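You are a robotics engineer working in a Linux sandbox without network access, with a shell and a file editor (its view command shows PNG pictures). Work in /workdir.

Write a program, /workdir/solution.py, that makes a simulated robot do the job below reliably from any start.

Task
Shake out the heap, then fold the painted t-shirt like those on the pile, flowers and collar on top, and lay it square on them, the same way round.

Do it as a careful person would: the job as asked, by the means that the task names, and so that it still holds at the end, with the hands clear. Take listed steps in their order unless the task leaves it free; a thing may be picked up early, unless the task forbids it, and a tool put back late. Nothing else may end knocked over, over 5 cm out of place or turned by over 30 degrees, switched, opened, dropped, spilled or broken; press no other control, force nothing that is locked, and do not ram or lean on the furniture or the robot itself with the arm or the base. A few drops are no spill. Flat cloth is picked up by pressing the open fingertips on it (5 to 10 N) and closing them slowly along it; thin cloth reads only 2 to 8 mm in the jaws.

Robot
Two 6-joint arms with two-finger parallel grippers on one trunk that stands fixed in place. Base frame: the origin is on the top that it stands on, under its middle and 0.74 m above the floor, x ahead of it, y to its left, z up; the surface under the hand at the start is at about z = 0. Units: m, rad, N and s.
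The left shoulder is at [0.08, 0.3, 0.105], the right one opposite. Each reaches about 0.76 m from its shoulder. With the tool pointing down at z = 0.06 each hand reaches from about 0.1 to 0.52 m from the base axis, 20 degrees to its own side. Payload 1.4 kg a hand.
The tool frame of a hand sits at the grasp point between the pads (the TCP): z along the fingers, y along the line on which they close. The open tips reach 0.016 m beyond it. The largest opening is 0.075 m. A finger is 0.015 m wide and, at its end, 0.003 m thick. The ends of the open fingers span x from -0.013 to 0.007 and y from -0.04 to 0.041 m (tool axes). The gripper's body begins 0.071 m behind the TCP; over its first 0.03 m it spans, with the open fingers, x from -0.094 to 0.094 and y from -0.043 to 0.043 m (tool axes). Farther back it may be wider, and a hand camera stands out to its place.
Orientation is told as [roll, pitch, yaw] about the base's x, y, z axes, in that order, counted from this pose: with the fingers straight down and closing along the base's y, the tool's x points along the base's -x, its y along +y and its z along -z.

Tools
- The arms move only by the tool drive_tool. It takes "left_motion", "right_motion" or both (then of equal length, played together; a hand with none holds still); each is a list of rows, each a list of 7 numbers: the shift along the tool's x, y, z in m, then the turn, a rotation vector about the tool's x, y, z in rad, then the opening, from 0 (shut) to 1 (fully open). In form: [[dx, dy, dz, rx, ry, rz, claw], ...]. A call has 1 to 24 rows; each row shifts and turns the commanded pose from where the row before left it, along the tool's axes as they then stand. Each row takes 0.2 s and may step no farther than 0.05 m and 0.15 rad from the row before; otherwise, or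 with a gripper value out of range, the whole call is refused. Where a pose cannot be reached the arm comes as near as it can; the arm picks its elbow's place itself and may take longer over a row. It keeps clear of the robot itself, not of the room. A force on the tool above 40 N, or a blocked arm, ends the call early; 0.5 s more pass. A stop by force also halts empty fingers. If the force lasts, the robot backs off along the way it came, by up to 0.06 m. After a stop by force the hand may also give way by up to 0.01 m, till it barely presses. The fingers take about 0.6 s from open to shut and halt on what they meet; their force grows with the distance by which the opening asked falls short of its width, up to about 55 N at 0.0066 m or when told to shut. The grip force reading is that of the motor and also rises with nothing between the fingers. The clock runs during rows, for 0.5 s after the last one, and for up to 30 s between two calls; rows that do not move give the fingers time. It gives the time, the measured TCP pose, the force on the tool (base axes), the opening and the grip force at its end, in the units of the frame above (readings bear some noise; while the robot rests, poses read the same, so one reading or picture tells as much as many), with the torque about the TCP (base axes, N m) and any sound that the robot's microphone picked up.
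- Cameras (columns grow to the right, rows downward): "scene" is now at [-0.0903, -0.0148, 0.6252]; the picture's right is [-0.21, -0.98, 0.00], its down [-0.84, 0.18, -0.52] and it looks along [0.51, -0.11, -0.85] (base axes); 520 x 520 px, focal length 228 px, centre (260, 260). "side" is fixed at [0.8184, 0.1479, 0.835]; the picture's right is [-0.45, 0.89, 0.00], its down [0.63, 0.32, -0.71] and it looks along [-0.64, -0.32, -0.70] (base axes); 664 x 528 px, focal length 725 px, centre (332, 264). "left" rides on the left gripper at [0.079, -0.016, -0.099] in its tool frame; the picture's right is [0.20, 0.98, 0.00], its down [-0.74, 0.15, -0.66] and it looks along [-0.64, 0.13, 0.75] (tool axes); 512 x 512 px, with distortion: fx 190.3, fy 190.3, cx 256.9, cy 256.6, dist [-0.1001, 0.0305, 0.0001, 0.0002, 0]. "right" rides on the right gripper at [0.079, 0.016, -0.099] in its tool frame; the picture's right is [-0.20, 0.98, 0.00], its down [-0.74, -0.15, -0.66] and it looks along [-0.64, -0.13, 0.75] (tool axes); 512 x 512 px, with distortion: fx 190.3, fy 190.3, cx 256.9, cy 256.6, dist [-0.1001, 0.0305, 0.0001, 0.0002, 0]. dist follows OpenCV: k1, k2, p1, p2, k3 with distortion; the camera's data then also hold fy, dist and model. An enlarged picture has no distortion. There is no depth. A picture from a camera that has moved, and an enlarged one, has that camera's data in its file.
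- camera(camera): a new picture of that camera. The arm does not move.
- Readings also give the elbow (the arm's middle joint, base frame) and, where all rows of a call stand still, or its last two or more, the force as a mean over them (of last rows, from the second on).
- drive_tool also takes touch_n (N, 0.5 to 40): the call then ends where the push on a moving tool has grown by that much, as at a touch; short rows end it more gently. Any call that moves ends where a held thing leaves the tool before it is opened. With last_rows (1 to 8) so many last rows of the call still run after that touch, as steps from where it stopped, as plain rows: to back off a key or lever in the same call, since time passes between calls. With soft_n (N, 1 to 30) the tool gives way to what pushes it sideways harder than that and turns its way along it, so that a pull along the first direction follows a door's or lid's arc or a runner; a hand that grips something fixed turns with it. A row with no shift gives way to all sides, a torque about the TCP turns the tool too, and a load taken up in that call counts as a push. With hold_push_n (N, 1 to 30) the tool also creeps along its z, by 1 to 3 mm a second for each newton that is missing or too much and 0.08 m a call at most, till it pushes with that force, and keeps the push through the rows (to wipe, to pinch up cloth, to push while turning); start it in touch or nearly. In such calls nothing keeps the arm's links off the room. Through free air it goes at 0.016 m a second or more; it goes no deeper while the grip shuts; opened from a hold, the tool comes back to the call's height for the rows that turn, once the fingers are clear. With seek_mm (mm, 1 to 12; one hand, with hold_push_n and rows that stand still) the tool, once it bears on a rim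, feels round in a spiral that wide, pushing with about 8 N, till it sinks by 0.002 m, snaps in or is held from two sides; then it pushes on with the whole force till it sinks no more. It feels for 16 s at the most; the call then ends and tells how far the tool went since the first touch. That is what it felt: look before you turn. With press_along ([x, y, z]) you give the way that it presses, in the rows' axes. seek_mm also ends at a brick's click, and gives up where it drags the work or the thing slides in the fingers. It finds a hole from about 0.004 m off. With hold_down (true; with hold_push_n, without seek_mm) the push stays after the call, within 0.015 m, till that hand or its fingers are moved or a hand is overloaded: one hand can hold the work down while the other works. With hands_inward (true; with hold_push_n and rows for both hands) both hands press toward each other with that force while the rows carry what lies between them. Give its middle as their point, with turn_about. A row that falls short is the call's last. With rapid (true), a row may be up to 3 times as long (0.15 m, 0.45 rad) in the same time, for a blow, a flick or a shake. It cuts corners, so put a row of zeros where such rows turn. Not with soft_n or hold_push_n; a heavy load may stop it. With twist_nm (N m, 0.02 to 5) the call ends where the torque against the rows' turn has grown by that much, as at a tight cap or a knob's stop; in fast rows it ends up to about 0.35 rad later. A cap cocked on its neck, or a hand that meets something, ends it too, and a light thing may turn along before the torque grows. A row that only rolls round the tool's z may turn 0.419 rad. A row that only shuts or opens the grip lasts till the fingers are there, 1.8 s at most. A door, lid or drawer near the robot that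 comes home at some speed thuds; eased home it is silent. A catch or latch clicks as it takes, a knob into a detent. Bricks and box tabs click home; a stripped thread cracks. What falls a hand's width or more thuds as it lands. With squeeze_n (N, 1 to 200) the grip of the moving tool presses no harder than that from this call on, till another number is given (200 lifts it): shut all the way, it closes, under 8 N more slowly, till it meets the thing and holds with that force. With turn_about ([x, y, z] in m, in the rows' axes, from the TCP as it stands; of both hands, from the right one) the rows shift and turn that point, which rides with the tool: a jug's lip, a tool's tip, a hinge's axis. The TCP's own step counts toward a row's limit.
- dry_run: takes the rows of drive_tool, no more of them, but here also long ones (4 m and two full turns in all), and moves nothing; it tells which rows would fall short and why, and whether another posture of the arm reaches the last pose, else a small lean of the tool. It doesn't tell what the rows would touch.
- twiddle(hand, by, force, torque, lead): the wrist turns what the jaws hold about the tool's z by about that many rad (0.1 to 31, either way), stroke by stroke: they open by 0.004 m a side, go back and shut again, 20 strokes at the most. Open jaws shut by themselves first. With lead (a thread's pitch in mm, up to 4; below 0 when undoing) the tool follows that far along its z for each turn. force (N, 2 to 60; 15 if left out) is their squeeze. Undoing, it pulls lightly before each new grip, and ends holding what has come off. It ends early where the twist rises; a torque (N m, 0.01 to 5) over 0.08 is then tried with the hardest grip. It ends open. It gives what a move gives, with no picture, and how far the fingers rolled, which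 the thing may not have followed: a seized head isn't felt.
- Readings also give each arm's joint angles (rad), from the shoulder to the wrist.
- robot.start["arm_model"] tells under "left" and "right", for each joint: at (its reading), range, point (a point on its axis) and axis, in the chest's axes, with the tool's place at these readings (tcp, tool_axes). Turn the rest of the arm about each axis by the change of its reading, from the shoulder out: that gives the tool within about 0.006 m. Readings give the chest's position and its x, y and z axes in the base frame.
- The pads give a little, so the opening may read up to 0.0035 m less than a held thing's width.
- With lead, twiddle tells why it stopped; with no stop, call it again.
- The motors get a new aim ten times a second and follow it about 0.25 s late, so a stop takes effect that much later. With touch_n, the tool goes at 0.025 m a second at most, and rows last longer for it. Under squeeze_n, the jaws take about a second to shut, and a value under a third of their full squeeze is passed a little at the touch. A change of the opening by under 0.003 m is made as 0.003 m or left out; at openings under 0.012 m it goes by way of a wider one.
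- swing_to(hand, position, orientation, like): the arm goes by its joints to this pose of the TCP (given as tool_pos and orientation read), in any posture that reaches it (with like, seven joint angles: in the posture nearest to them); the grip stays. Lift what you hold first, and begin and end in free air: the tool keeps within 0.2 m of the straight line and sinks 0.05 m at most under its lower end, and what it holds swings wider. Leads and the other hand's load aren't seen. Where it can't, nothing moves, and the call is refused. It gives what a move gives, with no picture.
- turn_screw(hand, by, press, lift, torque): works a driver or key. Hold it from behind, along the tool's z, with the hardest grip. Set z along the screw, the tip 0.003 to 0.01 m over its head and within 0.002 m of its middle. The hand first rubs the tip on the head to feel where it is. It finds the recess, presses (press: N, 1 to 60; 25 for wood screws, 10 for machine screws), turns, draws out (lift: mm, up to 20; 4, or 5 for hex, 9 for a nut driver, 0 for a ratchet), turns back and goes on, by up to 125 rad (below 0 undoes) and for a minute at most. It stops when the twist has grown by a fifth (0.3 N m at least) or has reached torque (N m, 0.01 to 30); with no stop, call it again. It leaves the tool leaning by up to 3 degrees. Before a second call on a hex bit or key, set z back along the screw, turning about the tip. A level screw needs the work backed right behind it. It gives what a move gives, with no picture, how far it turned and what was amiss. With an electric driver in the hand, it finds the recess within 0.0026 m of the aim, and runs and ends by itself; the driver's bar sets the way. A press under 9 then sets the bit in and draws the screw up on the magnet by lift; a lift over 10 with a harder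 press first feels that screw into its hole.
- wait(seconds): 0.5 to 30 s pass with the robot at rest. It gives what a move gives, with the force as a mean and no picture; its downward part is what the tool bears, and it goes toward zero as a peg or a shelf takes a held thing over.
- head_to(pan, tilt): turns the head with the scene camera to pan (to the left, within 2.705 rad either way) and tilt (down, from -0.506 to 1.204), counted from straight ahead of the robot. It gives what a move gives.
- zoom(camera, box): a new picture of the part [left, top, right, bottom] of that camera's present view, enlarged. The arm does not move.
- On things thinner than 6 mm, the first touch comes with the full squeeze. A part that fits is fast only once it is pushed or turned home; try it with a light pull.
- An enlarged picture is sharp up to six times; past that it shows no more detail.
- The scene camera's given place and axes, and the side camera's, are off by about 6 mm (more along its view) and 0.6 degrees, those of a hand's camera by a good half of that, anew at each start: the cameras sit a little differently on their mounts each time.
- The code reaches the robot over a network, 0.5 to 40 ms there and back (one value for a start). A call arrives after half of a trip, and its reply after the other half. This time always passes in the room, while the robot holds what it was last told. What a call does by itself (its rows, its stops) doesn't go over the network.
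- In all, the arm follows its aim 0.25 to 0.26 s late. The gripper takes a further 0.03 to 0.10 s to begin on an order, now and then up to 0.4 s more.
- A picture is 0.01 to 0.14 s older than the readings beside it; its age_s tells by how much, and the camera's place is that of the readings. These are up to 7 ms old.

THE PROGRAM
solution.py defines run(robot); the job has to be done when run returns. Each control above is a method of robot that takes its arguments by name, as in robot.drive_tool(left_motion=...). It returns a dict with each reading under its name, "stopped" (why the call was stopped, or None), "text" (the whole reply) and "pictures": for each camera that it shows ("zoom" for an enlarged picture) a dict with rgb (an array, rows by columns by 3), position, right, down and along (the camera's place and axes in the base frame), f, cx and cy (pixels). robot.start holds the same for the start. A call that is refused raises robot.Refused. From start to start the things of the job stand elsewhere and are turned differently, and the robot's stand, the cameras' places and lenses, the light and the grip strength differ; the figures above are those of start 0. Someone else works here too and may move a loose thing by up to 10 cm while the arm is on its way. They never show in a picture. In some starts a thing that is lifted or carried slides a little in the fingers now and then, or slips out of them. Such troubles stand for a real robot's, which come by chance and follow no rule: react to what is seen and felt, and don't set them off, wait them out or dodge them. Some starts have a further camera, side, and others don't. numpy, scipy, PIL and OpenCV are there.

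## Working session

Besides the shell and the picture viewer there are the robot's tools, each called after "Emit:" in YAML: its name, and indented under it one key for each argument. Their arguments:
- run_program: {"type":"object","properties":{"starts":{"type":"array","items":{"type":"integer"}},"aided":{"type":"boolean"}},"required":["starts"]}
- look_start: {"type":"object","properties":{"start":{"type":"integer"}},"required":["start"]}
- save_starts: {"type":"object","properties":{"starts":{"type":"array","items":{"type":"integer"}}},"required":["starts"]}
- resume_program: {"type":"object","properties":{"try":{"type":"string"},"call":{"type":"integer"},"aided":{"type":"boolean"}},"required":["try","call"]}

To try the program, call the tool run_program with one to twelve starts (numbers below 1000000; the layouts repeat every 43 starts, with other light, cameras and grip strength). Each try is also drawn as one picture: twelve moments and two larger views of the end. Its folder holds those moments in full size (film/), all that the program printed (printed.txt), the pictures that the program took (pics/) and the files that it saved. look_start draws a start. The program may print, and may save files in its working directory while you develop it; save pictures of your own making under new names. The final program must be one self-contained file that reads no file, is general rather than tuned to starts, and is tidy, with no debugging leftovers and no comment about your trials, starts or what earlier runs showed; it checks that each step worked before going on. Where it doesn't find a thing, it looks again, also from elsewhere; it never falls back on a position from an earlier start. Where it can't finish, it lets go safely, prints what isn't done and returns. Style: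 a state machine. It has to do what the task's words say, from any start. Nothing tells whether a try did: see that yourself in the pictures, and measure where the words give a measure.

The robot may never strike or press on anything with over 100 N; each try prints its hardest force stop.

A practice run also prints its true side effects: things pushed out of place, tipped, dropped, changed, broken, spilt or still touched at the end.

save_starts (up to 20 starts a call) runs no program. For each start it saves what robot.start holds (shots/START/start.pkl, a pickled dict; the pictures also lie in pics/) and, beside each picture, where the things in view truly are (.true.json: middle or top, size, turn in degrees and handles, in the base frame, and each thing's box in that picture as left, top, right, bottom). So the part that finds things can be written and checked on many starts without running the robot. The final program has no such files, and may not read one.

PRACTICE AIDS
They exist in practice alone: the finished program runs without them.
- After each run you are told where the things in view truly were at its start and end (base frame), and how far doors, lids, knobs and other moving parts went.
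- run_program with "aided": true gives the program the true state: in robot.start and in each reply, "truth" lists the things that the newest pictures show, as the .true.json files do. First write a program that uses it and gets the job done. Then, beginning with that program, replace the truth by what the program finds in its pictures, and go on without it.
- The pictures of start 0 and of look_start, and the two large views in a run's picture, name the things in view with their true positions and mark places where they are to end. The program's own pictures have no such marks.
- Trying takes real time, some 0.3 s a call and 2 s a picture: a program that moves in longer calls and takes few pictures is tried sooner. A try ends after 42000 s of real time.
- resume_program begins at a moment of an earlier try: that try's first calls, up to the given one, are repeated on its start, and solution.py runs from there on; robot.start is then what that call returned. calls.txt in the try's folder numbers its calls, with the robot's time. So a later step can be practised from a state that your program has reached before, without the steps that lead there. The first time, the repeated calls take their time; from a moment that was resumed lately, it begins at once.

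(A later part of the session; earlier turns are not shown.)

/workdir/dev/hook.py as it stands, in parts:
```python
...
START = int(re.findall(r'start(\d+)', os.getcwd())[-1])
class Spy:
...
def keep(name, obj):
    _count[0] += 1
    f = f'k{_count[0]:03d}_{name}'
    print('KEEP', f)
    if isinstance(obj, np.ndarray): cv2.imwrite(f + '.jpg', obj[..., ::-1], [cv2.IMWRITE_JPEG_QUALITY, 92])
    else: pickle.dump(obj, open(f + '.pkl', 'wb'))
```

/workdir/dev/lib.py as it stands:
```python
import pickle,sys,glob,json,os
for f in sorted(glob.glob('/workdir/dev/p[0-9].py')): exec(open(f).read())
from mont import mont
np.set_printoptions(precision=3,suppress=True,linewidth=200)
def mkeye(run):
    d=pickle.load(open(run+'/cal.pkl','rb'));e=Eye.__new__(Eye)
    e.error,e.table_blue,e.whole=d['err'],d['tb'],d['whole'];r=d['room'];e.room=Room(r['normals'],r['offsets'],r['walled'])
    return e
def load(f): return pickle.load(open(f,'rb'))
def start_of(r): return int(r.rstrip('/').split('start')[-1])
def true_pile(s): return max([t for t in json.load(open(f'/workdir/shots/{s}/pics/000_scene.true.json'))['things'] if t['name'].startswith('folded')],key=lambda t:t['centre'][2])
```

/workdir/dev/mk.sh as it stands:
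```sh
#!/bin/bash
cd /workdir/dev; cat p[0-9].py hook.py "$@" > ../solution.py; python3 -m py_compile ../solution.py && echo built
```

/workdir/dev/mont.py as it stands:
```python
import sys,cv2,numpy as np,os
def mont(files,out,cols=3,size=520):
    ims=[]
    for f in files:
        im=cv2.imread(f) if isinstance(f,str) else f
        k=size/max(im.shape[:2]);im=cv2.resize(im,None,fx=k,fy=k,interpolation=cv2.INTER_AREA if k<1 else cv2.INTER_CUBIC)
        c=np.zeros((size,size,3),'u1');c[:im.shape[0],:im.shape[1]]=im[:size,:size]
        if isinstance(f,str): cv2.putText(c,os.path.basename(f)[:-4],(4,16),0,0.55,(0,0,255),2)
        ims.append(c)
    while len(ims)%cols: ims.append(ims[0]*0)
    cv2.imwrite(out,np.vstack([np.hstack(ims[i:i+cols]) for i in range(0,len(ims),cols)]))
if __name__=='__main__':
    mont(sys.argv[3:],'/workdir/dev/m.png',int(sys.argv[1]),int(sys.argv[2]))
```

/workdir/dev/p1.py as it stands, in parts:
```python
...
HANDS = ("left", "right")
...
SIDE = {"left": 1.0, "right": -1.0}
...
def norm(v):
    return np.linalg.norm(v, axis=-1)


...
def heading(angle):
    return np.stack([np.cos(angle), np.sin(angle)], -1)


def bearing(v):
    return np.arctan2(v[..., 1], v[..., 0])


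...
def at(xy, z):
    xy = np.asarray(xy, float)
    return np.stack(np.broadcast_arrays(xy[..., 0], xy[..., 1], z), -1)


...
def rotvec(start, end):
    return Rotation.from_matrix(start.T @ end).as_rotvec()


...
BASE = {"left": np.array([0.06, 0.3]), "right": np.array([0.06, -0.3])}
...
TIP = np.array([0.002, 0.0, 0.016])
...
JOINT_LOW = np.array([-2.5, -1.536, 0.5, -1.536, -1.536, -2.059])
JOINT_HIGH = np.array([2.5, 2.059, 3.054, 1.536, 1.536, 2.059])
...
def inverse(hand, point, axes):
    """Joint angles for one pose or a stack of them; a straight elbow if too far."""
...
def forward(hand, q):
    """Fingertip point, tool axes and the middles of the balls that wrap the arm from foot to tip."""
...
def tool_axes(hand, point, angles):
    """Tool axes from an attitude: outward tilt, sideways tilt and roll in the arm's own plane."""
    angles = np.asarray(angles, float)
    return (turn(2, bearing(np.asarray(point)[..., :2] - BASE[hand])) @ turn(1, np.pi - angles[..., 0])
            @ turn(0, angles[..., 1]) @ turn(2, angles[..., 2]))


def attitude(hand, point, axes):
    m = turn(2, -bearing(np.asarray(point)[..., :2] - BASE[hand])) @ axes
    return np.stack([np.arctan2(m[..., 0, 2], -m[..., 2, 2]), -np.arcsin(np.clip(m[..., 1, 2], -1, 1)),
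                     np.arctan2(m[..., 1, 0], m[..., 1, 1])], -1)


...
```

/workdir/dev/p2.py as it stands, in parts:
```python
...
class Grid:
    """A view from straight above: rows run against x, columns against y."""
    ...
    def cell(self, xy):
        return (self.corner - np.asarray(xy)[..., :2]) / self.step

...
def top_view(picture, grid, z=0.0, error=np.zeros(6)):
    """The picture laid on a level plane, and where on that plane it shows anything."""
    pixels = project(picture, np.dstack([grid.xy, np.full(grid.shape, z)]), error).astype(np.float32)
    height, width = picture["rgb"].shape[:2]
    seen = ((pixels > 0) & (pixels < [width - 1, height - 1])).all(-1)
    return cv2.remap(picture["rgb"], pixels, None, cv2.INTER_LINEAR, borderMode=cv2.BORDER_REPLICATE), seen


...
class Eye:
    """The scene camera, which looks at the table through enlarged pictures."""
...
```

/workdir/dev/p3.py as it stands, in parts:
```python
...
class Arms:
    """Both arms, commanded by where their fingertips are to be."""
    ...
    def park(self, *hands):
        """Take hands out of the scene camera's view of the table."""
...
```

Emit:
run_program:
  starts: [0,2,3,7,9,16,17,21]
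  aided: true

```text
start 0: the program ran to its end; ended at 179 s after 116 calls; force stops 0; side effects: none; picture: runs/013_start0/film.png
truly, at the start (base frame, m): painted t-shirt middle [0.298, -0.049, 0.028], its own corners (two of the hem, then the upper outer ends) [[0.298, 0.017, 0.002], [0.222, -0.035, 0.002], [0.205, -0.071, 0.001], [0.365, 0.016, 0.001]], the middle of its top edge [0.305, -0.15, 0.002], 20% lying open; folded blue t-shirt middle [0.589, -0.306, 0.031], turned 146.0 degrees; folded blue t-shirt middle [0.591, -0.314, 0.01], turned 143.0 degrees
truly, at the end (base frame, m): painted t-shirt middle [0.216, -0.118, 0.007], its own corners (two of the hem, then the upper outer ends) [[0.335, -0.107, 0.021], [0.287, -0.386, 0.007], [0.396, -0.138, 0.001], [0.087, 0.077, 0.005]], the middle of its top edge [0.22, 0.038, 0.002], 55% lying open

start 2: the program crashed; ended at 169 s after 116 calls; force stops 0; side effects: pressed on bench ledge with the arm or base; picture: runs/013_start2/film.png
truly, at the start (base frame, m): painted t-shirt middle [0.194, 0.111, 0.028], its own corners (two of the hem, then the upper outer ends) [[0.149, 0.063, 0.002], [0.24, 0.049, 0.002], [0.278, 0.064, 0.001], [0.101, 0.109, 0.001]], the middle of its top edge [0.258, 0.19, 0.002], 20% lying open; folded blue t-shirt middle [0.542, 0.139, 0.031], turned 162.0 degrees; folded blue t-shirt middle [0.546, 0.131, 0.01], turned 159.0 degrees; pink painted ornament middle [0.412, -0.405, 0.56], turned -110.0 degrees
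truly, at the end (base frame, m): painted t-shirt middle [0.199, -0.07, 0.011], its own corners (two of the hem, then the upper outer ends) [[0.274, -0.293, 0.005], [0.34, -0.148, 0.002], [0.198, -0.01, 0.019], [0.311, -0.035, 0.001]], the middle of its top edge [0.145, 0.077, 0.022], 41% lying open; folded blue t-shirt middle [0.542, 0.139, 0.031], turned 162.0 degrees; folded blue t-shirt middle [0.546, 0.131, 0.01], turned 159.0 degrees; pink painted ornament middle [0.412, -0.405, 0.56], turned -110.0 degrees
Traceback (most recent call last):
  File "solution.py", line 968, in run
    data=spread(robot,b,0.36,0.3,'hangdiag');state='diag'
  File "solution.py", line 951, in spread
    b.arms.move(*b.drawing(plan));b.release(*HANDS);arms.park()
                                                    ~~~~~~~~~^^
  File "solution.py", line 648, in park
    self.travel(**goals)
    ~~~~~~~~~~~^^^^^^^^^
  File "solution.py", line 632, in travel
    self.move_best([[*first, *route, *then] for route in routes])
    ~~~~~~~~~~~~~~^^^^^^^^^^^^^^^^^^^^^^^^^^^^^^^^^^^^^^^^^^^^^^^
  File "solution.py", line 593, in move_best
    raise Setback(self.reply["stopped"] or "a hand fell short")
<run_path>.Setback: stopped in row 8 (right hand): the arm was blocked (forearm on something outside); the commanded pose is now the measured one

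During handling of the above exception, another exception occurred:

Traceback (most recent call last):
  File "solution.py", line 984, in run
    b.release(*HANDS);arms.park()
    ~~~~~~~~~^^^^^^^^
  File "solution.py", line 787, in release
    arms.move(leg(rows=3, **{hand: (arms.aim(hand)[0] + 0.003 * UP, None, 0.04) for hand in hands}),
    ~~~~~~~~~^^^^^^^^^^^^^^^^^^^^^^^^^^^^^^^^^^^^^^^^^^^^^^^^^^^^^^^^^^^^^^^^^^^^^^^^^^^^^^^^^^^^^^^
  File "solution.py", line 567, in move
    self.move_best([legs], **options)
    ~~~~~~~~~~~~~~^^^^^^^^^^^^^^^^^^^
  File "solution.py", line 593, in move_best
    raise Setback(self.reply["stopped"] or "a hand fell short")
<run_path>.Setback: stopped in row 10 (right hand): the arm was blocked (forearm on something outside); the commanded pose is now the measured one

start 3: the program ran to its end; ended at 131 s after 103 calls; force stops 0; side effects: none; picture: runs/013_start3/film.png
truly, at the start (base frame, m): painted t-shirt middle [0.213, 0.117, 0.028], its own corners (two of the hem, then the upper outer ends) [[0.278, 0.118, 0.002], [0.225, 0.193, 0.002], [0.188, 0.21, 0.001], [0.279, 0.051, 0.001]], the middle of its top edge [0.111, 0.108, 0.002], 20% lying open; folded blue t-shirt middle [0.558, 0.186, 0.031], turned 147.0 degrees; folded blue t-shirt middle [0.56, 0.178, 0.01], turned 145.0 degrees
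truly, at the end (base frame, m): painted t-shirt middle [0.213, 0.117, 0.028], its own corners (two of the hem, then the upper outer ends) [[0.278, 0.118, 0.002], [0.225, 0.193, 0.002], [0.188, 0.21, 0.001], [0.279, 0.051, 0.001]], the middle of its top edge [0.111, 0.108, 0.002], 20% lying open

start 7: the program ran to its end; ended at 192 s after 123 calls; force stops 0; side effects: painted tee is still touched; picture: runs/013_start7/film.png
truly, at the start (base frame, m): painted t-shirt middle [0.254, -0.009, 0.027], its own corners (two of the hem, then the upper outer ends) [[0.245, -0.003, 0.001], [0.27, -0.056, 0.001], [0.286, -0.092, 0.002], [0.216, 0.075, 0.001]], the middle of its top edge [0.234, -0.114, 0.003], 24% lying open; folded blue t-shirt middle [0.487, -0.223, 0.031], turned 110.0 degrees; folded blue t-shirt middle [0.484, -0.231, 0.01], turned 108.0 degrees
truly, at the end (base frame, m): painted t-shirt middle [0.264, 0.105, 0.023], its own corners (two of the hem, then the upper outer ends) [[0.239, -0.124, 0.012], [0.285, -0.009, 0.003], [0.241, 0.17, 0.032], [0.32, 0.042, 0.003]], the middle of its top edge [0.259, 0.276, 0.008], 40% lying open; folded blue t-shirt middle [0.486, -0.23, 0.01], turned 108.0 degrees; folded blue t-shirt middle [0.49, -0.222, 0.031], turned 110.0 degrees

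start 9: the program ran to its end; ended at 143 s after 105 calls; force stops 0; side effects: none; picture: runs/013_start9/film.png
truly, at the start (base frame, m): painted t-shirt middle [0.186, 0.112, 0.027], its own corners (two of the hem, then the upper outer ends) [[0.179, 0.104, 0.001], [0.234, 0.123, 0.001], [0.273, 0.135, 0.002], [0.099, 0.084, 0.001]], the middle of its top edge [0.289, 0.08, 0.003], 24% lying open; folded blue t-shirt middle [0.496, 0.227, 0.031], turned 166.0 degrees; folded blue t-shirt middle [0.5, 0.221, 0.01], turned 164.0 degrees
truly, at the end (base frame, m): painted t-shirt middle [0.186, 0.111, 0.026], its own corners (two of the hem, then the upper outer ends) [[0.179, 0.104, 0.001], [0.234, 0.123, 0.001], [0.273, 0.135, 0.002], [0.096, 0.085, 0.001]], the middle of its top edge [0.289, 0.08, 0.003], 25% lying open

start 16: the program ran to its end; ended at 168 s after 113 calls; force stops 0; side effects: none; picture: runs/013_start16/film.png
truly, at the start (base frame, m): painted t-shirt middle [0.273, -0.037, 0.027], its own corners (two of the hem, then the upper outer ends) [[0.282, -0.041, 0.001], [0.247, 0.005, 0.001], [0.223, 0.038, 0.002], [0.327, -0.111, 0.001]], the middle of its top edge [0.27, 0.07, 0.003], 24% lying open; folded blue t-shirt middle [0.535, -0.264, 0.031], turned 153.0 degrees; folded blue t-shirt middle [0.538, -0.272, 0.01], turned 150.0 degrees
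truly, at the end (base frame, m): painted t-shirt middle [0.168, -0.241, 0.021], its own corners (two of the hem, then the upper outer ends) [[0.038, -0.153, 0.006], [0.18, -0.292, 0.002], [0.28, -0.426, 0.009], [0.136, -0.122, 0.059]], the middle of its top edge [0.2, -0.223, 0.002], 29% lying open

start 17: the program ran to its end; ended at 148 s after 115 calls; force stops 0; side effects: none; picture: runs/013_start17/film.png
truly, at the start (base frame, m): painted t-shirt middle [0.187, -0.034, 0.028], its own corners (two of the hem, then the upper outer ends) [[0.171, -0.098, 0.002], [0.257, -0.067, 0.002], [0.283, -0.036, 0.001], [0.106, -0.08, 0.001]], the middle of its top edge [0.206, 0.066, 0.002], 20% lying open; folded blue t-shirt middle [0.49, -0.306, 0.031], turned 134.0 degrees; folded blue t-shirt middle [0.49, -0.314, 0.01], turned 131.0 degrees
truly, at the end (base frame, m): painted t-shirt middle [0.187, -0.034, 0.028], its own corners (two of the hem, then the upper outer ends) [[0.171, -0.098, 0.002], [0.258, -0.066, 0.002], [0.283, -0.036, 0.001], [0.106, -0.08, 0.001]], the middle of its top edge [0.206, 0.066, 0.002], 20% lying open; folded blue t-shirt middle [0.489, -0.305, 0.031], turned 133.0 degrees; folded blue t-shirt middle [0.491, -0.315, 0.01], turned 131.0 degrees

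start 21: the program crashed; ended at 140 s after 87 calls; force stops 0; side effects: none; picture: runs/013_start21/film.png
truly, at the start (base frame, m): painted t-shirt middle [0.194, 0.111, 0.028], its own corners (two of the hem, then the upper outer ends) [[0.147, 0.065, 0.002], [0.237, 0.048, 0.002], [0.276, 0.061, 0.001], [0.1, 0.112, 0.001]], the middle of its top edge [0.26, 0.188, 0.002], 20% lying open; folded blue t-shirt middle [0.613, 0.212, 0.031], turned -176.0 degrees; folded blue t-shirt middle [0.619, 0.207, 0.01], turned -178.0 degrees
truly, at the end (base frame, m): painted t-shirt middle [0.276, -0.075, 0.006], its own corners (two of the hem, then the upper outer ends) [[0.211, -0.28, 0.002], [0.315, -0.135, 0.002], [0.131, 0.081, 0.027], [0.519, -0.107, 0.009]], the middle of its top edge [0.346, 0.087, 0.002], 70% lying open; folded blue t-shirt middle [0.616, 0.207, 0.031], turned -178.0 degrees; folded blue t-shirt middle [0.622, 0.204, 0.01], turned -179.0 degrees; pink painted ornament middle [0.412, -0.405, 0.56], turned -110.0 degrees
Traceback (most recent call last):
  File "solution.py", line 968, in run
    data=spread(robot,b,0.36,0.3,'hangdiag');state='diag'
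  File "solution.py", line 951, in spread
    b.arms.move(*b.drawing(plan));b.release(*HANDS);arms.park()
                                                    ~~~~~~~~~^^
  File "solution.py", line 648, in park
    self.travel(**goals)
    ~~~~~~~~~~~^^^^^^^^^
  File "solution.py", line 632, in travel
    self.move_best([[*first, *route, *then] for route in routes])
    ~~~~~~~~~~~~~~^^^^^^^^^^^^^^^^^^^^^^^^^^^^^^^^^^^^^^^^^^^^^^^
  File "solution.py", line 593, in move_best
    raise Setback(self.reply["stopped"] or "a hand fell short")
<run_path>.Setback: stopped in row 8 (right hand): the arm was blocked (forearm on something outside); the commanded pose is now the measured one

During handling of the above exception, another exception occurred:

Traceback (most recent call last):
  File "solution.py", line 984, in run
    b.release(*HANDS);arms.park()
    ~~~~~~~~~^^^^^^^^
  File "solution.py", line 787, in release
    arms.move(leg(rows=3, **{hand: (arms.aim(hand)[0] + 0.003 * UP, None, 0.04) for hand in hands}),
    ~~~~~~~~~^^^^^^^^^^^^^^^^^^^^^^^^^^^^^^^^^^^^^^^^^^^^^^^^^^^^^^^^^^^^^^^^^^^^^^^^^^^^^^^^^^^^^^^
  File "solution.py", line 567, in move
    self.move_best([legs], **options)
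    ~~~~~~~~~~~~~~^^^^^^^^^^^^^^^^^^^
  File "solution.py", line 593, in move_best
    raise Setback(self.reply["stopped"] or "a hand fell short")
<run_path>.Setback: stopped in row 2 (right hand): the arm was blocked (forearm on something outside); the commanded pose is now the measured one
```

```bash
cd /workdir/runs; for s in 0 2 3 7 9 16 17 21; do echo == $s; grep '!!\|pinched\|SETB\|FAULT\|^lay\|^TRUTH' 013_start$s/log.txt | sed 's/.*!! /!! /; s/^TRUTH \([a-z]*\) .*\] \([0-9.]*\) [0-9.]* area/T \1 open \2 area/; s/array//g' | cut -c1-130 | uniq | head -24; done
```

```text
== 0
T heap open 0.2 area 0.033
pinched {'left': ([-1., -4.,  8.])} [0.0058]
lay [0.25 0.33] -84.0 0.95 0.46 0.0
T rope open 0.29 area 0.043
pinched {'left': ([-3.,  0.,  2.])} [0.0026]
lay [0.28 0.3 ] -96.0 1.15 0.0 0.0
T held open 0.36 area 0.054
pinched {'right': ([ 2., 10.,  0.])} [0.0022]
lay [ 0.19 -0.15] 24.0 1.15 0.13 0.0
T diag open 0.61 area 0.092
pinched {'left': ([-3.,  3.,  0.]), 'right': ([-3.,  1.,  2.])} [0.0029, 0.0048]
lay [ 0.16 -0.12] 24.0 0.95 1.15 0.0
T pair open 0.64 area 0.096
pinched {'left': ([-8., -5.,  8.]), 'right': ([1., 2., 1.])} [0.0058, 0.0022]
lay [ 0.16 -0.15] 24.0 0.95 1.44 0.0
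T end open 0.55 area 0.081
== 2
T heap open 0.2 area 0.03
!! ["left hand out of reach, approached as far as the arm can: row 2 (row 2: the arm would meet the robot's body; short by 0.004 m
!! ["left hand out of reach, approached as far as the arm can: row 1 (row 1: the arm would meet the robot's body; short by 0.006 m
pinched {'left': ([ 0., -1., 25.])} [0.0339]
SETBACK the pinch caught no cloth
T heap open 0.2 area 0.03
!! ["left hand out of reach, approached as far as the arm can: row 2 (row 2: the arm would meet the robot's body; short by 0.005 m
!! ["left hand out of reach, approached as far as the arm can: row 1 (row 1: the arm would meet the robot's body; short by 0.005 m
pinched {'left': ([-1., -0., 24.])} [0.0339]
SETBACK the pinch caught no cloth
T heap open 0.2 area 0.03
!! ["left hand out of reach, approached as far as the arm can: row 2 (row 2: the arm would meet the robot's body; short by 0.004 m
!! ["left hand out of reach, approached as far as the arm can: row 1 (row 1: the arm would meet the robot's body; short by 0.005 m
pinched {'left': ([-0.,  0., 25.])} [0.0339]
SETBACK the pinch caught no cloth
T heap open 0.2 area 0.03
!! ["left hand out of reach, approached as far as the arm can: row 2 (row 2: the arm would meet the robot's body; short by 0.006 m
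!! ["left hand out of reach, approached as far as the arm can: row 1 (row 1: the arm would meet the robot's body; short by 0.005 m
pinched {'left': ([ 0.,  0., 25.])} [0.0339]
lay [0.46 0.33] -120.0 1.15 0.0 0.0
T rope open 0.29 area 0.04
pinched {'left': ([1., 2., 3.])} [0.0016]
lay [0.46 0.36] -132.0 1.15 0.0 0.0
T held open 0.35 area 0.063
== 3
T heap open 0.2 area 0.03
pinched {'left': ([-2.,  4.,  0.])} [0.0]
SETBACK the pinch caught no cloth
T heap open 0.2 area 0.03
pinched {'left': ([-1.,  2.,  0.])} [0.0]
SETBACK the pinch caught no cloth
T heap open 0.2 area 0.03
pinched {'left': ([1., 1., 0.])} [0.0]
SETBACK the pinch caught no cloth
T heap open 0.2 area 0.03
pinched {'left': ([2., 1., 0.])} [0.0]
SETBACK the pinch caught no cloth
T heap open 0.2 area 0.03
pinched {'left': ([-3.,  4.,  0.])} [0.0]
SETBACK the pinch caught no cloth
T heap open 0.2 area 0.03
pinched {'left': ([-3.,  1.,  1.])} [0.0]
SETBACK the pinch caught no cloth
T end open 0.2 area 0.03
== 7
T heap open 0.24 area 0.038
pinched {'left': ([-4., -4.,  5.])} [0.0054]
lay [0.28 0.36] -108.0 1.15 0.45 0.0
T rope open 0.34 area 0.05
pinched {'left': ([-1., -1.,  4.])} [0.0032]
lay [0.28 0.3 ] -96.0 1.15 0.0 0.0
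T held open 0.32 area 0.05
pinched {'right': ([0., 0., 3.])} [0.0032]
lay [ 0.46 -0.12] -156.0 1.15 0.43 0.0
!! ['left hand out of reach, approached as far as the arm can: row 1 (row 1: the arm would meet the other arm; short by 0.006 m an
SETBACK a hand fell short
FAULT 0.058123208615301555 [(0.013, [0.0, -0.08, 0.09]), (0.0, [0.18, -0.48, 0.06]), (0.067, [0.0, -0.08, 0.12])]
SETBACK2 the arms have no clear way
T rope open 0.25 area 0.028
!! ["left hand out of reach, approached as far as the arm can: row 4 (row 4: the arm would meet the robot's body; short by 0.009 m
FAULT 0.021022688559841532 [(0.003, [0.1, -0.15, -0.03]), (0.0, [0.14, -0.5, 0.09]), (0.021, [0.1, -0.15, -0.03])]
!! ["left hand out of reach, approached as far as the arm can: row 1 (row 1: the arm would meet the robot's body; short by 0.015 m
pinched {'left': ([ 2.,  2., 13.])} [0.0265]
lay [0.28 0.3 ] -96.0 1.15 0.0 0.0
T held open 0.32 area 0.051
pinched {'right': ([ 1., -4.,  2.])} [0.0041]
lay [ 0.46 -0.12] -156.0 1.15 0.42 0.0
!! ['left hand out of reach, approached as far as the arm can: row 1 (row 1: the arm would meet the other arm; short by 0.012 m an
SETBACK a hand fell short
== 9
T heap open 0.24 area 0.035
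!! ["left hand out of reach, approached as far as the arm can: row 2 (row 2: the arm would meet the robot's body; short by 0.011 m
!! ["left hand out of reach, approached as far as the arm can: row 1 (row 1: the arm would meet the robot's body; short by 0.006 m
pinched {'left': ([-0., -1., 31.])} [0.0344]
SETBACK the pinch caught no cloth
T heap open 0.24 area 0.035
!! ["left hand out of reach, approached as far as the arm can: row 2 (row 2: the arm would meet the robot's body; short by 0.008 m
!! ["left hand out of reach, approached as far as the arm can: row 1 (row 1: the arm would meet the robot's body; short by 0.005 m
pinched {'left': ([ 0.,  1., 28.])} [0.0342]
SETBACK the pinch caught no cloth
T heap open 0.24 area 0.035
!! ["left hand out of reach, approached as far as the arm can: row 2 (row 2: the arm would meet the robot's body; short by 0.006 m
!! ["left hand out of reach, approached as far as the arm can: row 1 (row 1: the arm would meet the robot's body; short by 0.006 m
pinched {'left': ([-1.,  0., 25.])} [0.0344]
SETBACK the pinch caught no cloth
T heap open 0.24 area 0.035
!! ["left hand out of reach, approached as far as the arm can: row 3 (row 3: the arm would meet the robot's body; short by 0.005 m
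!! ["left hand out of reach, approached as far as the arm can: row 1 (row 1: the arm would meet the robot's body; short by 0.005 m
pinched {'left': ([ 0., -0., 12.])} [0.0341]
SETBACK the pinch caught no cloth
T heap open 0.25 area 0.036
!! ["left hand out of reach, approached as far as the arm can: row 2 (row 2: the arm would meet the robot's body; short by 0.011 m
!! ["left hand out of reach, approached as far as the arm can: row 1 (row 1: the arm would meet the robot's body; short by 0.006 m
pinched {'left': ([-1.,  0., 30.])} [0.034]
== 16
T heap open 0.24 area 0.037
pinched {'left': ([-0., -2.,  3.])} [0.0067]
lay [0.25 0.33] -84.0 0.95 0.46 0.0
T rope open 0.34 area 0.053
pinched {'left': ([-3., -4.,  4.])} [0.0069]
lay [0.28 0.3 ] -96.0 1.15 0.0 0.0
T held open 0.34 area 0.056
pinched {'right': ([-10.,   7.,   4.])} [0.0065]
lay [ 0.19 -0.09] 24.0 1.15 0.19 0.0
T diag open 0.55 area 0.082
pinched {'left': ([  5., -11.,   2.]), 'right': ([-6.,  6.,  4.])} [0.0032, 0.0029]
lay [ 0.55 -0.12] -156.0 1.15 1.12 0.0
FAULT 0.05659150374363543 [(0.0, [-0.0, -0.12, 0.47]), (0.0, [0.18, -0.53, 0.47]), (0.057, [0.0, -0.14, 0.34])]
SETBACK the arms have no clear way
FAULT 0.09240010504310583 [(0.024, [-0.0, -0.12, 0.06]), (0.0, [0.18, -0.53, 0.47]), (0.092, [-0.0, -0.12, 0.15])]
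SETBACK2 the arms have no clear way
T diag open 0.29 area 0.042
SETBACK no pair
T diag open 0.29 area 0.042
SETBACK no pair
T end open 0.29 area 0.042
== 17
T heap open 0.2 area 0.03
pinched {'left': ([3., 1., 3.])} [0.0]
SETBACK the pinch caught no cloth
T heap open 0.2 area 0.03
pinched {'left': ([ 3., -1.,  3.])} [0.0]
SETBACK the pinch caught no cloth
T heap open 0.2 area 0.03
pinched {'left': ([3., 1., 3.])} [0.0]
SETBACK the pinch caught no cloth
T heap open 0.2 area 0.03
pinched {'left': ([ 3., -1.,  3.])} [0.0]
SETBACK the pinch caught no cloth
T heap open 0.2 area 0.03
pinched {'left': ([ 2., -0.,  3.])} [0.0]
SETBACK the pinch caught no cloth
T heap open 0.2 area 0.03
pinched {'left': ([ 1., -1.,  3.])} [0.0]
SETBACK the pinch caught no cloth
T end open 0.2 area 0.03
== 21
T heap open 0.2 area 0.03
!! ["left hand out of reach, approached as far as the arm can: row 3 (row 3: the arm would meet the robot's body; short by 0.007 m
pinched {'left': ([ 5., -4.,  6.])} [0.0052]
lay [0.52 0.36] -132.0 1.15 0.0 0.0
T rope open 0.43 area 0.062
pinched {'left': ([-2.,  1.,  3.])} [0.0056]
lay [0.49 0.24] -144.0 1.15 0.0 0.0
T held open 0.32 area 0.048
pinched {'right': ([ 9.,  9., 10.])} [0.0059]
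lay [ 0.22 -0.09] 24.0 1.15 0.19 0.0
!! ['the right forearm leant on something, up to 185 N', 'hardest press of base, trunk or arm so far: 119 N', 'stopped in row 8 (r
SETBACK stopped in row 8 (right hand): the arm was blocked (forearm on something outside); the commanded pose is now the measured 
!! ['the right forearm leant on something, up to 38 N', 'hardest press of base, trunk or arm so far: 119 N', 'stopped in row 2 (ri
```

```bash
cd /workdir/runs; python3 ../dev/mont.py 5 310 $(ls 013_start0/k*.jpg | tail -n +2|head -10) $(ls 013_start21/k*.jpg| tail -n +2|head -5) $(ls 013_start7/k*.jpg| tail -n +2|head -10)
```

```text
(no output)
```

View /workdir/dev/m.png

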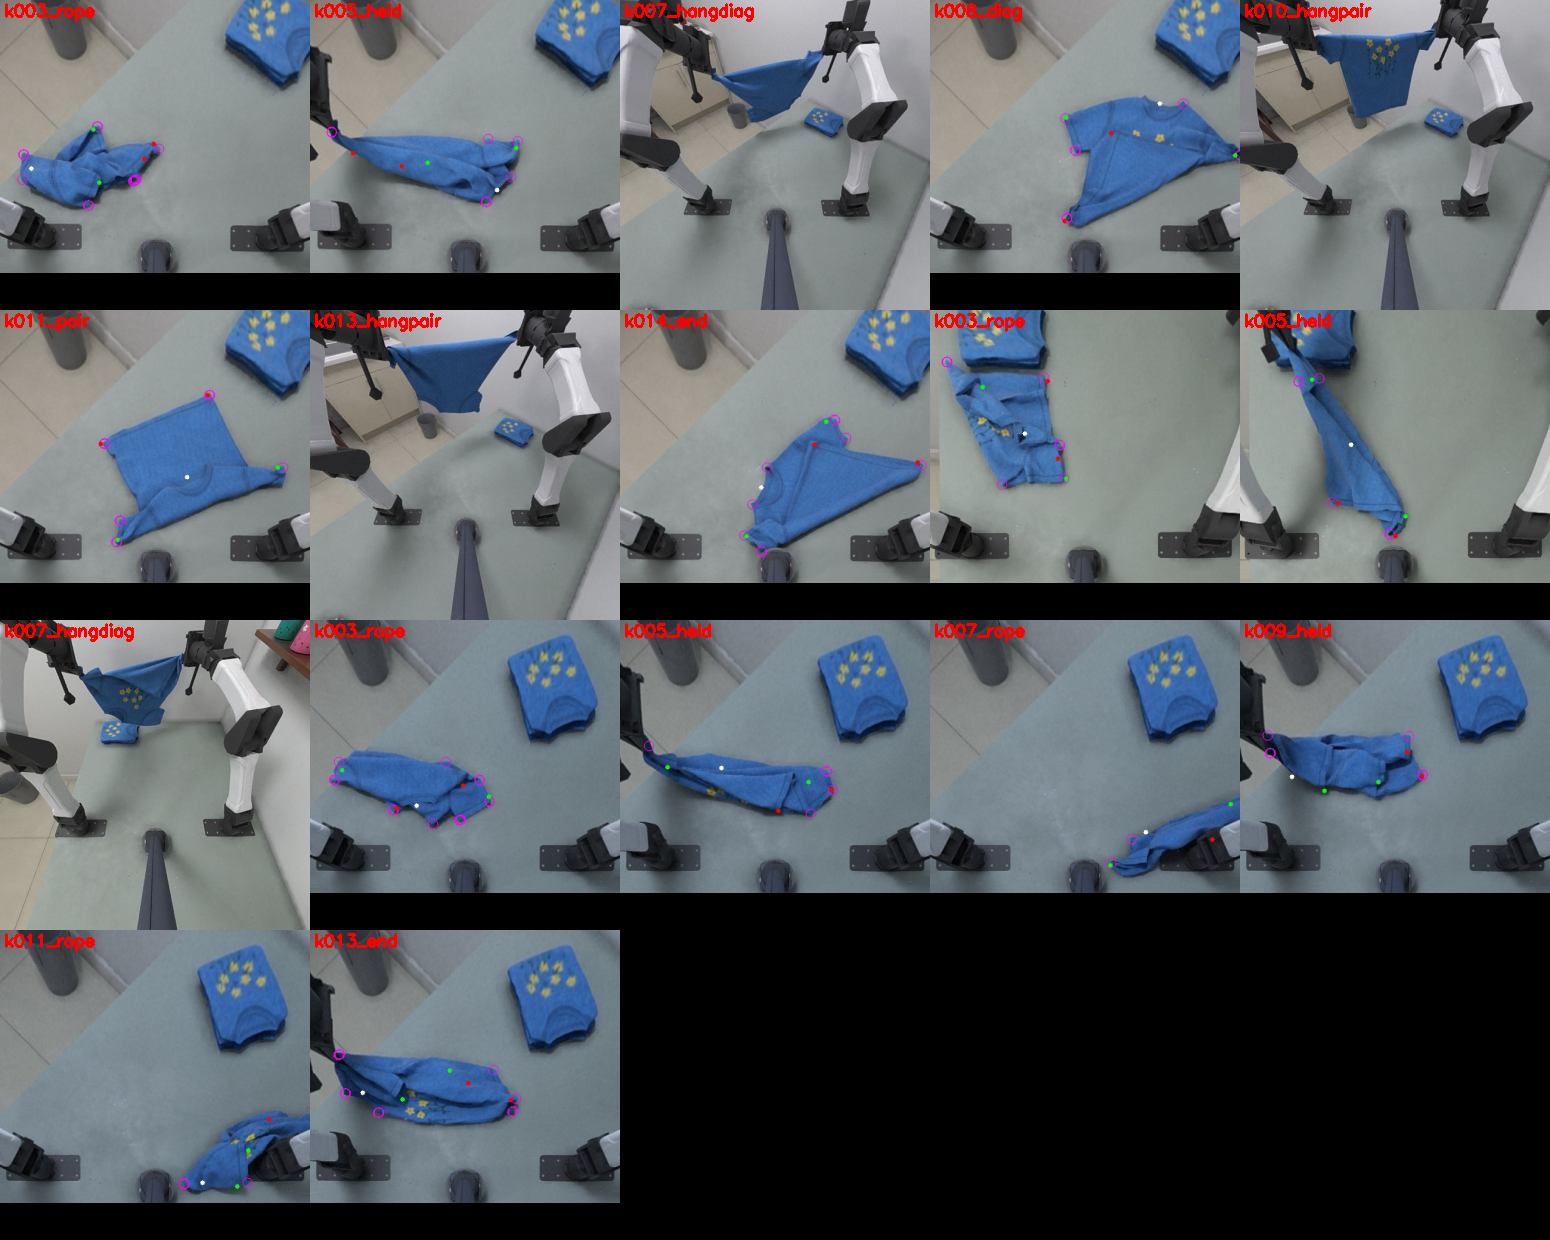

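```bash
cd /workdir/runs; grep TRUTH 013_start0/log.txt | tail -3; grep '^span' 013_start0/log.txt | tr '\n' ';'; echo; tail -7 013_start21/log.txt | cut -c1-200; tail -3 013_start21/calls.txt | cut -c1-300; cd ../dev; cat > t11.py <<'E'
from lib import *
r='../runs/013_start0';e=mkeye(r);ims=[]
g=Grid((0.0,0.6),(-0.42,0.24),0.001)
for f in ('k009_diag','k012_pair'):
    d=load(f'{r}/{f}.pkl');im,_=top_view(d['pic'],g,0.0,e.error);im=np.ascontiguousarray(im[...,::-1])
    for x in np.arange(0,0.61,0.1):
        for y in np.arange(-0.4,0.21,0.1): cv2.drawMarker(im,tuple(g.cell([x,y])[::-1].astype(int).tolist()),(0,0,255),0,7)
    ims.append(im)
cv2.imwrite('m.png',np.hstack(ims))
E
python3 t11.py
```

```text
TRUTH diag [[0.102, 0.054, 0.026], [0.339, -0.072, 0.012], [0.279, -0.406, 0.016], [0.381, 0.05, 0.009]] [0.42, -0.203, 0.002] 0.61 0.039 area 0.092
TRUTH pair [[0.337, 0.146, 0.002], [0.468, -0.143, 0.01], [0.273, -0.333, 0.018], [0.078, 0.101, 0.011]] [0.247, -0.087, 0.006] 0.64 0.03 area 0.096
TRUTH end [[0.335, -0.107, 0.021], [0.287, -0.386, 0.007], [0.396, -0.138, 0.001], [0.087, 0.077, 0.005]] [0.22, 0.038, 0.002] 0.55 0.032 area 0.081
span 0.435 0.431;span 0.475 0.466;span 0.515 0.497;span 0.555 0.522;span 0.444 0.437;span 0.484 0.463;span 0.432 0.429;span 0.472 0.462;span 0.512 0.492;span 0.552 0.517;
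KEEP k007_hangdiag
  [83 drive_tool wall 24 dt 2.8 t 130.6] L [0.1279, 0.0976, 0.0459] F[2.1, -3.3, 0.4] w 0.003 R [0.3102, -0.2953, 0.0513] F[3.0, 2.5, -0.5] w 0.0026
  [84 drive_tool wall 17 dt 5.4 t 136.0] L [0.122, 0.1166, 0.1047] F[-0.4, 1.5, -1.7] w 0.04 R [0.3045, -0.3045, 0.1059] F[-0.5, 0.3, -0.8] w 0.04
  [85 drive_tool wall 1 dt 0.9 t 136.9] L [0.122, 0.1167, 0.1121] F[0.8, 0.4, -1.2] w 0.04 R [0.3047, -0.3048, 0.1134] F[0.4, -0.5, -1.4] w 0.04
  [86 drive_tool wall 1 dt 2.1 t 139.0] L [0.2425, 0.2132, 0.1093] F[1.2, -1.4, 0.1] w 0.04 R [0.4055, -0.3037, 0.1153] F[3.0, 0.9, 1.5] w 0.04 !! ['the right forearm leant on something, up to 185 N',
SETBACK stopped in row 8 (right hand): the arm was blocked (forearm on something outside); the commanded pose is now the measured one
  [87 drive_tool wall 1 dt 1.0 t 140.0] L [0.2425, 0.2132, 0.1093] F[-1.5, -0.8, 0.5] w 0.04 R [0.4038, -0.3041, 0.1155] F[-0.2, -1.3, -1.0] w 0.04 !! ['the right forearm leant on something, up to 38 
85 136.9 s drive_tool
86 139.0 s drive_tool
87 140.0 s drive_tool
```

View /workdir/dev/m.png

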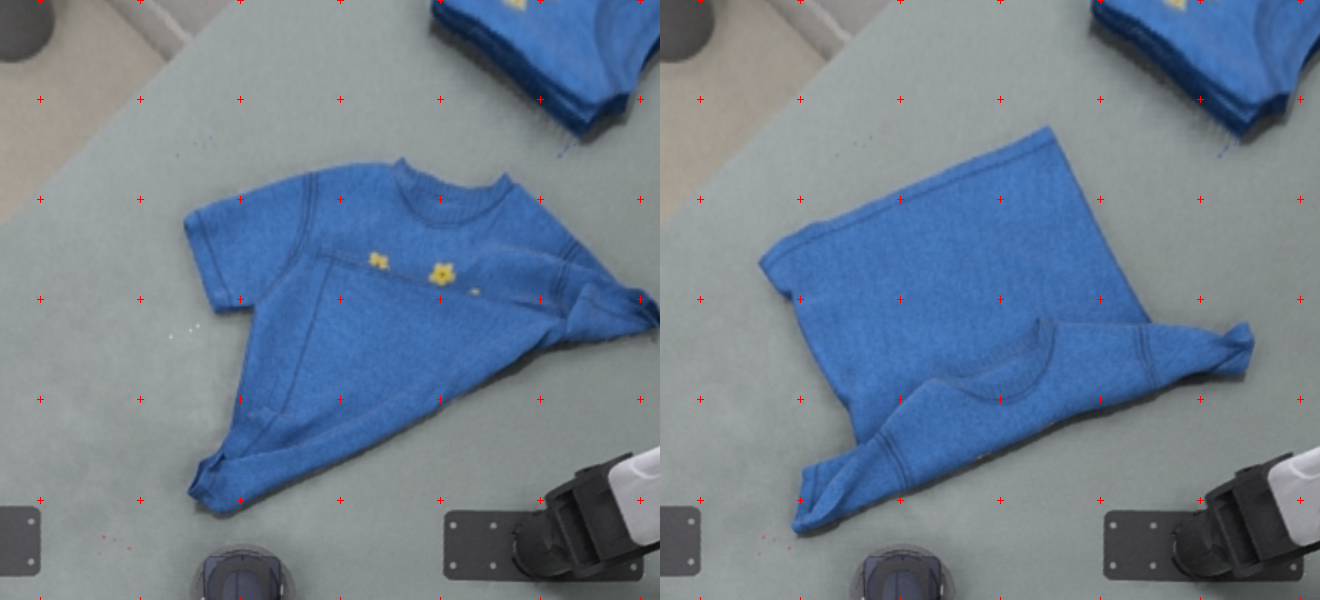

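```bash
cd /workdir/dev; cat > e2.py <<'E'
def run(robot):
    raw=robot;robot=Spy(robot)
    eye=Eye(robot);arms=Arms(robot,eye.room)
    arms.park()
    rng=np.random.default_rng(START);out=[]
    def ok(h,p,R):
        q=inverse(h,p,R);return (np.maximum(JOINT_LOW+0.05-q,q-JOINT_HIGH+0.05).max()<0) and norm(forward(h,q)[0]-p)<1e-4
    while len(out)<900:
        kind=len(out)%4;z=rng.choice([0.0,0.0,0.04,0.12])
        if kind==0: pts={'left':at(BASE['left']+rng.uniform(0.09,0.21)*heading(rng.uniform(-1.7,0.3)),z)}
        elif kind==1: pts={'left':np.array([rng.uniform(0.05,0.2),rng.uniform(-0.22,0.16),z])}
        else:
            c=np.array([rng.uniform(0.15,0.5),rng.uniform(-0.2,0.2),rng.choice([0,0,0.05,0.15,0.35])]);d=rng.uniform(0.05,0.2)*at(heading(rng.uniform(0,np.pi)),0)
            pts={'left':c+d,'right':c-d}
        goal={}
        for h,p in pts.items():
            r=norm(p[:2]-BASE[h])
            if kind>1 and (r<0.22 or p[0]<0.14): break
            a=[rng.uniform(-0.6,0.35) if kind==0 else max(0,(r-0.45)*3.8)+2.6*p[2]+rng.uniform(-0.2,0.4),rng.choice([0,rng.uniform(-0.4,0.4)]),rng.uniform(-1.8,1.8)*rng.choice([1,1,0.2])]
            R=tool_axes(h,p,a)
            if ok(h,p,R): goal[h]=(p,R,float(rng.choice([0,0.04])))
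        if len(goal)<len(pts): continue
        rows={}
        for h,(p,R,j) in goal.items():
            a=attitude(h,p,R);r=norm(p[:2]-BASE[h]);sw=bearing(p[:2]-BASE[h])
            mid=at(BASE[h]+max(r,0.27)*heading(sw+(0.55*SIDE[h] if kind else 0)),p[2]+0.02)
            p0,R0=arms.sent[h];rr=[]
            for p1,R1 in((mid,tool_axes(h,mid,a)),(p,R)):
                rr.append([*map(float,R0.T@(p1-R1@TIP-p0+R0@TIP)),*map(float,rotvec(R0,R1)),j/0.075]);p0,R0=p1,R1
            rows[h+'_motion']=rr
        try: o=raw.dry_run(**rows)
        except raw.Refused as e: o={'text':'REFUSED '+str(e)}
        out.append(({**{h:(*arms.sent[h],0.075) for h in HANDS},**goal},o['text'],kind))
    keep('dry',out)
E
./mk.sh e2.py
```

```text
built
```

Emit:
run_program:
  starts: [0,1,7,15]
  aided: true

```text
start 0: the program ran to its end; ended at 20 s after 903 calls; force stops 0; side effects: none; picture: runs/014_start0/film.png
truly, at the start (base frame, m): painted t-shirt middle [0.298, -0.049, 0.028], its own corners (two of the hem, then the upper outer ends) [[0.298, 0.017, 0.002], [0.222, -0.035, 0.002], [0.205, -0.071, 0.001], [0.365, 0.016, 0.001]], the middle of its top edge [0.305, -0.15, 0.002], 20% lying open; folded blue t-shirt middle [0.589, -0.306, 0.031], turned 146.0 degrees; folded blue t-shirt middle [0.591, -0.314, 0.01], turned 143.0 degrees
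truly, at the end (base frame, m): painted t-shirt middle [0.298, -0.049, 0.028], its own corners (two of the hem, then the upper outer ends) [[0.298, 0.017, 0.002], [0.222, -0.035, 0.002], [0.205, -0.071, 0.001], [0.365, 0.016, 0.001]], the middle of its top edge [0.305, -0.15, 0.002], 20% lying open

start 1: the program ran to its end; ended at 19 s after 903 calls; force stops 0; side effects: none; picture: runs/014_start1/film.png
truly, at the start (base frame, m): painted t-shirt middle [0.253, -0.017, 0.028], its own corners (two of the hem, then the upper outer ends) [[0.199, 0.02, 0.002], [0.199, -0.072, 0.002], [0.219, -0.107, 0.001], [0.238, 0.075, 0.001]], the middle of its top edge [0.341, -0.069, 0.002], 20% lying open; folded blue t-shirt middle [0.513, -0.234, 0.031], turned 154.0 degrees; folded blue t-shirt middle [0.516, -0.242, 0.01], turned 151.0 degrees
truly, at the end (base frame, m): painted t-shirt middle [0.253, -0.017, 0.028], its own corners (two of the hem, then the upper outer ends) [[0.199, 0.02, 0.002], [0.199, -0.072, 0.002], [0.219, -0.107, 0.001], [0.238, 0.075, 0.001]], the middle of its top edge [0.341, -0.069, 0.002], 20% lying open; folded blue t-shirt middle [0.513, -0.234, 0.031], turned 154.0 degrees; folded blue t-shirt middle [0.516, -0.242, 0.01], turned 151.0 degrees

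start 7: the program ran to its end; ended at 29 s after 903 calls; force stops 0; side effects: none; picture: runs/014_start7/film.png
truly, at the start (base frame, m): painted t-shirt middle [0.254, -0.009, 0.027], its own corners (two of the hem, then the upper outer ends) [[0.245, -0.003, 0.001], [0.27, -0.056, 0.001], [0.286, -0.092, 0.002], [0.216, 0.075, 0.001]], the middle of its top edge [0.234, -0.114, 0.003], 24% lying open; folded blue t-shirt middle [0.487, -0.223, 0.031], turned 110.0 degrees; folded blue t-shirt middle [0.484, -0.231, 0.01], turned 108.0 degrees
truly, at the end (base frame, m): painted t-shirt middle [0.254, -0.009, 0.027], its own corners (two of the hem, then the upper outer ends) [[0.245, -0.003, 0.001], [0.27, -0.056, 0.001], [0.286, -0.092, 0.002], [0.216, 0.075, 0.001]], the middle of its top edge [0.234, -0.114, 0.003], 24% lying open; folded blue t-shirt middle [0.484, -0.231, 0.01], turned 108.0 degrees; folded blue t-shirt middle [0.487, -0.223, 0.031], turned 110.0 degrees

start 15: the program ran to its end; ended at 26 s after 903 calls; force stops 0; side effects: none; picture: runs/014_start15/film.png
truly, at the start (base frame, m): painted t-shirt middle [0.253, -0.031, 0.028], its own corners (two of the hem, then the upper outer ends) [[0.208, -0.078, 0.002], [0.298, -0.094, 0.002], [0.336, -0.08, 0.001], [0.16, -0.031, 0.001]], the middle of its top edge [0.319, 0.047, 0.002], 20% lying open; folded blue t-shirt middle [0.512, -0.183, 0.031], turned 121.0 degrees; folded blue t-shirt middle [0.51, -0.191, 0.01], turned 118.0 degrees
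truly, at the end (base frame, m): painted t-shirt middle [0.253, -0.031, 0.028], its own corners (two of the hem, then the upper outer ends) [[0.208, -0.078, 0.002], [0.298, -0.094, 0.002], [0.336, -0.08, 0.001], [0.16, -0.031, 0.001]], the middle of its top edge [0.319, 0.047, 0.002], 20% lying open
```

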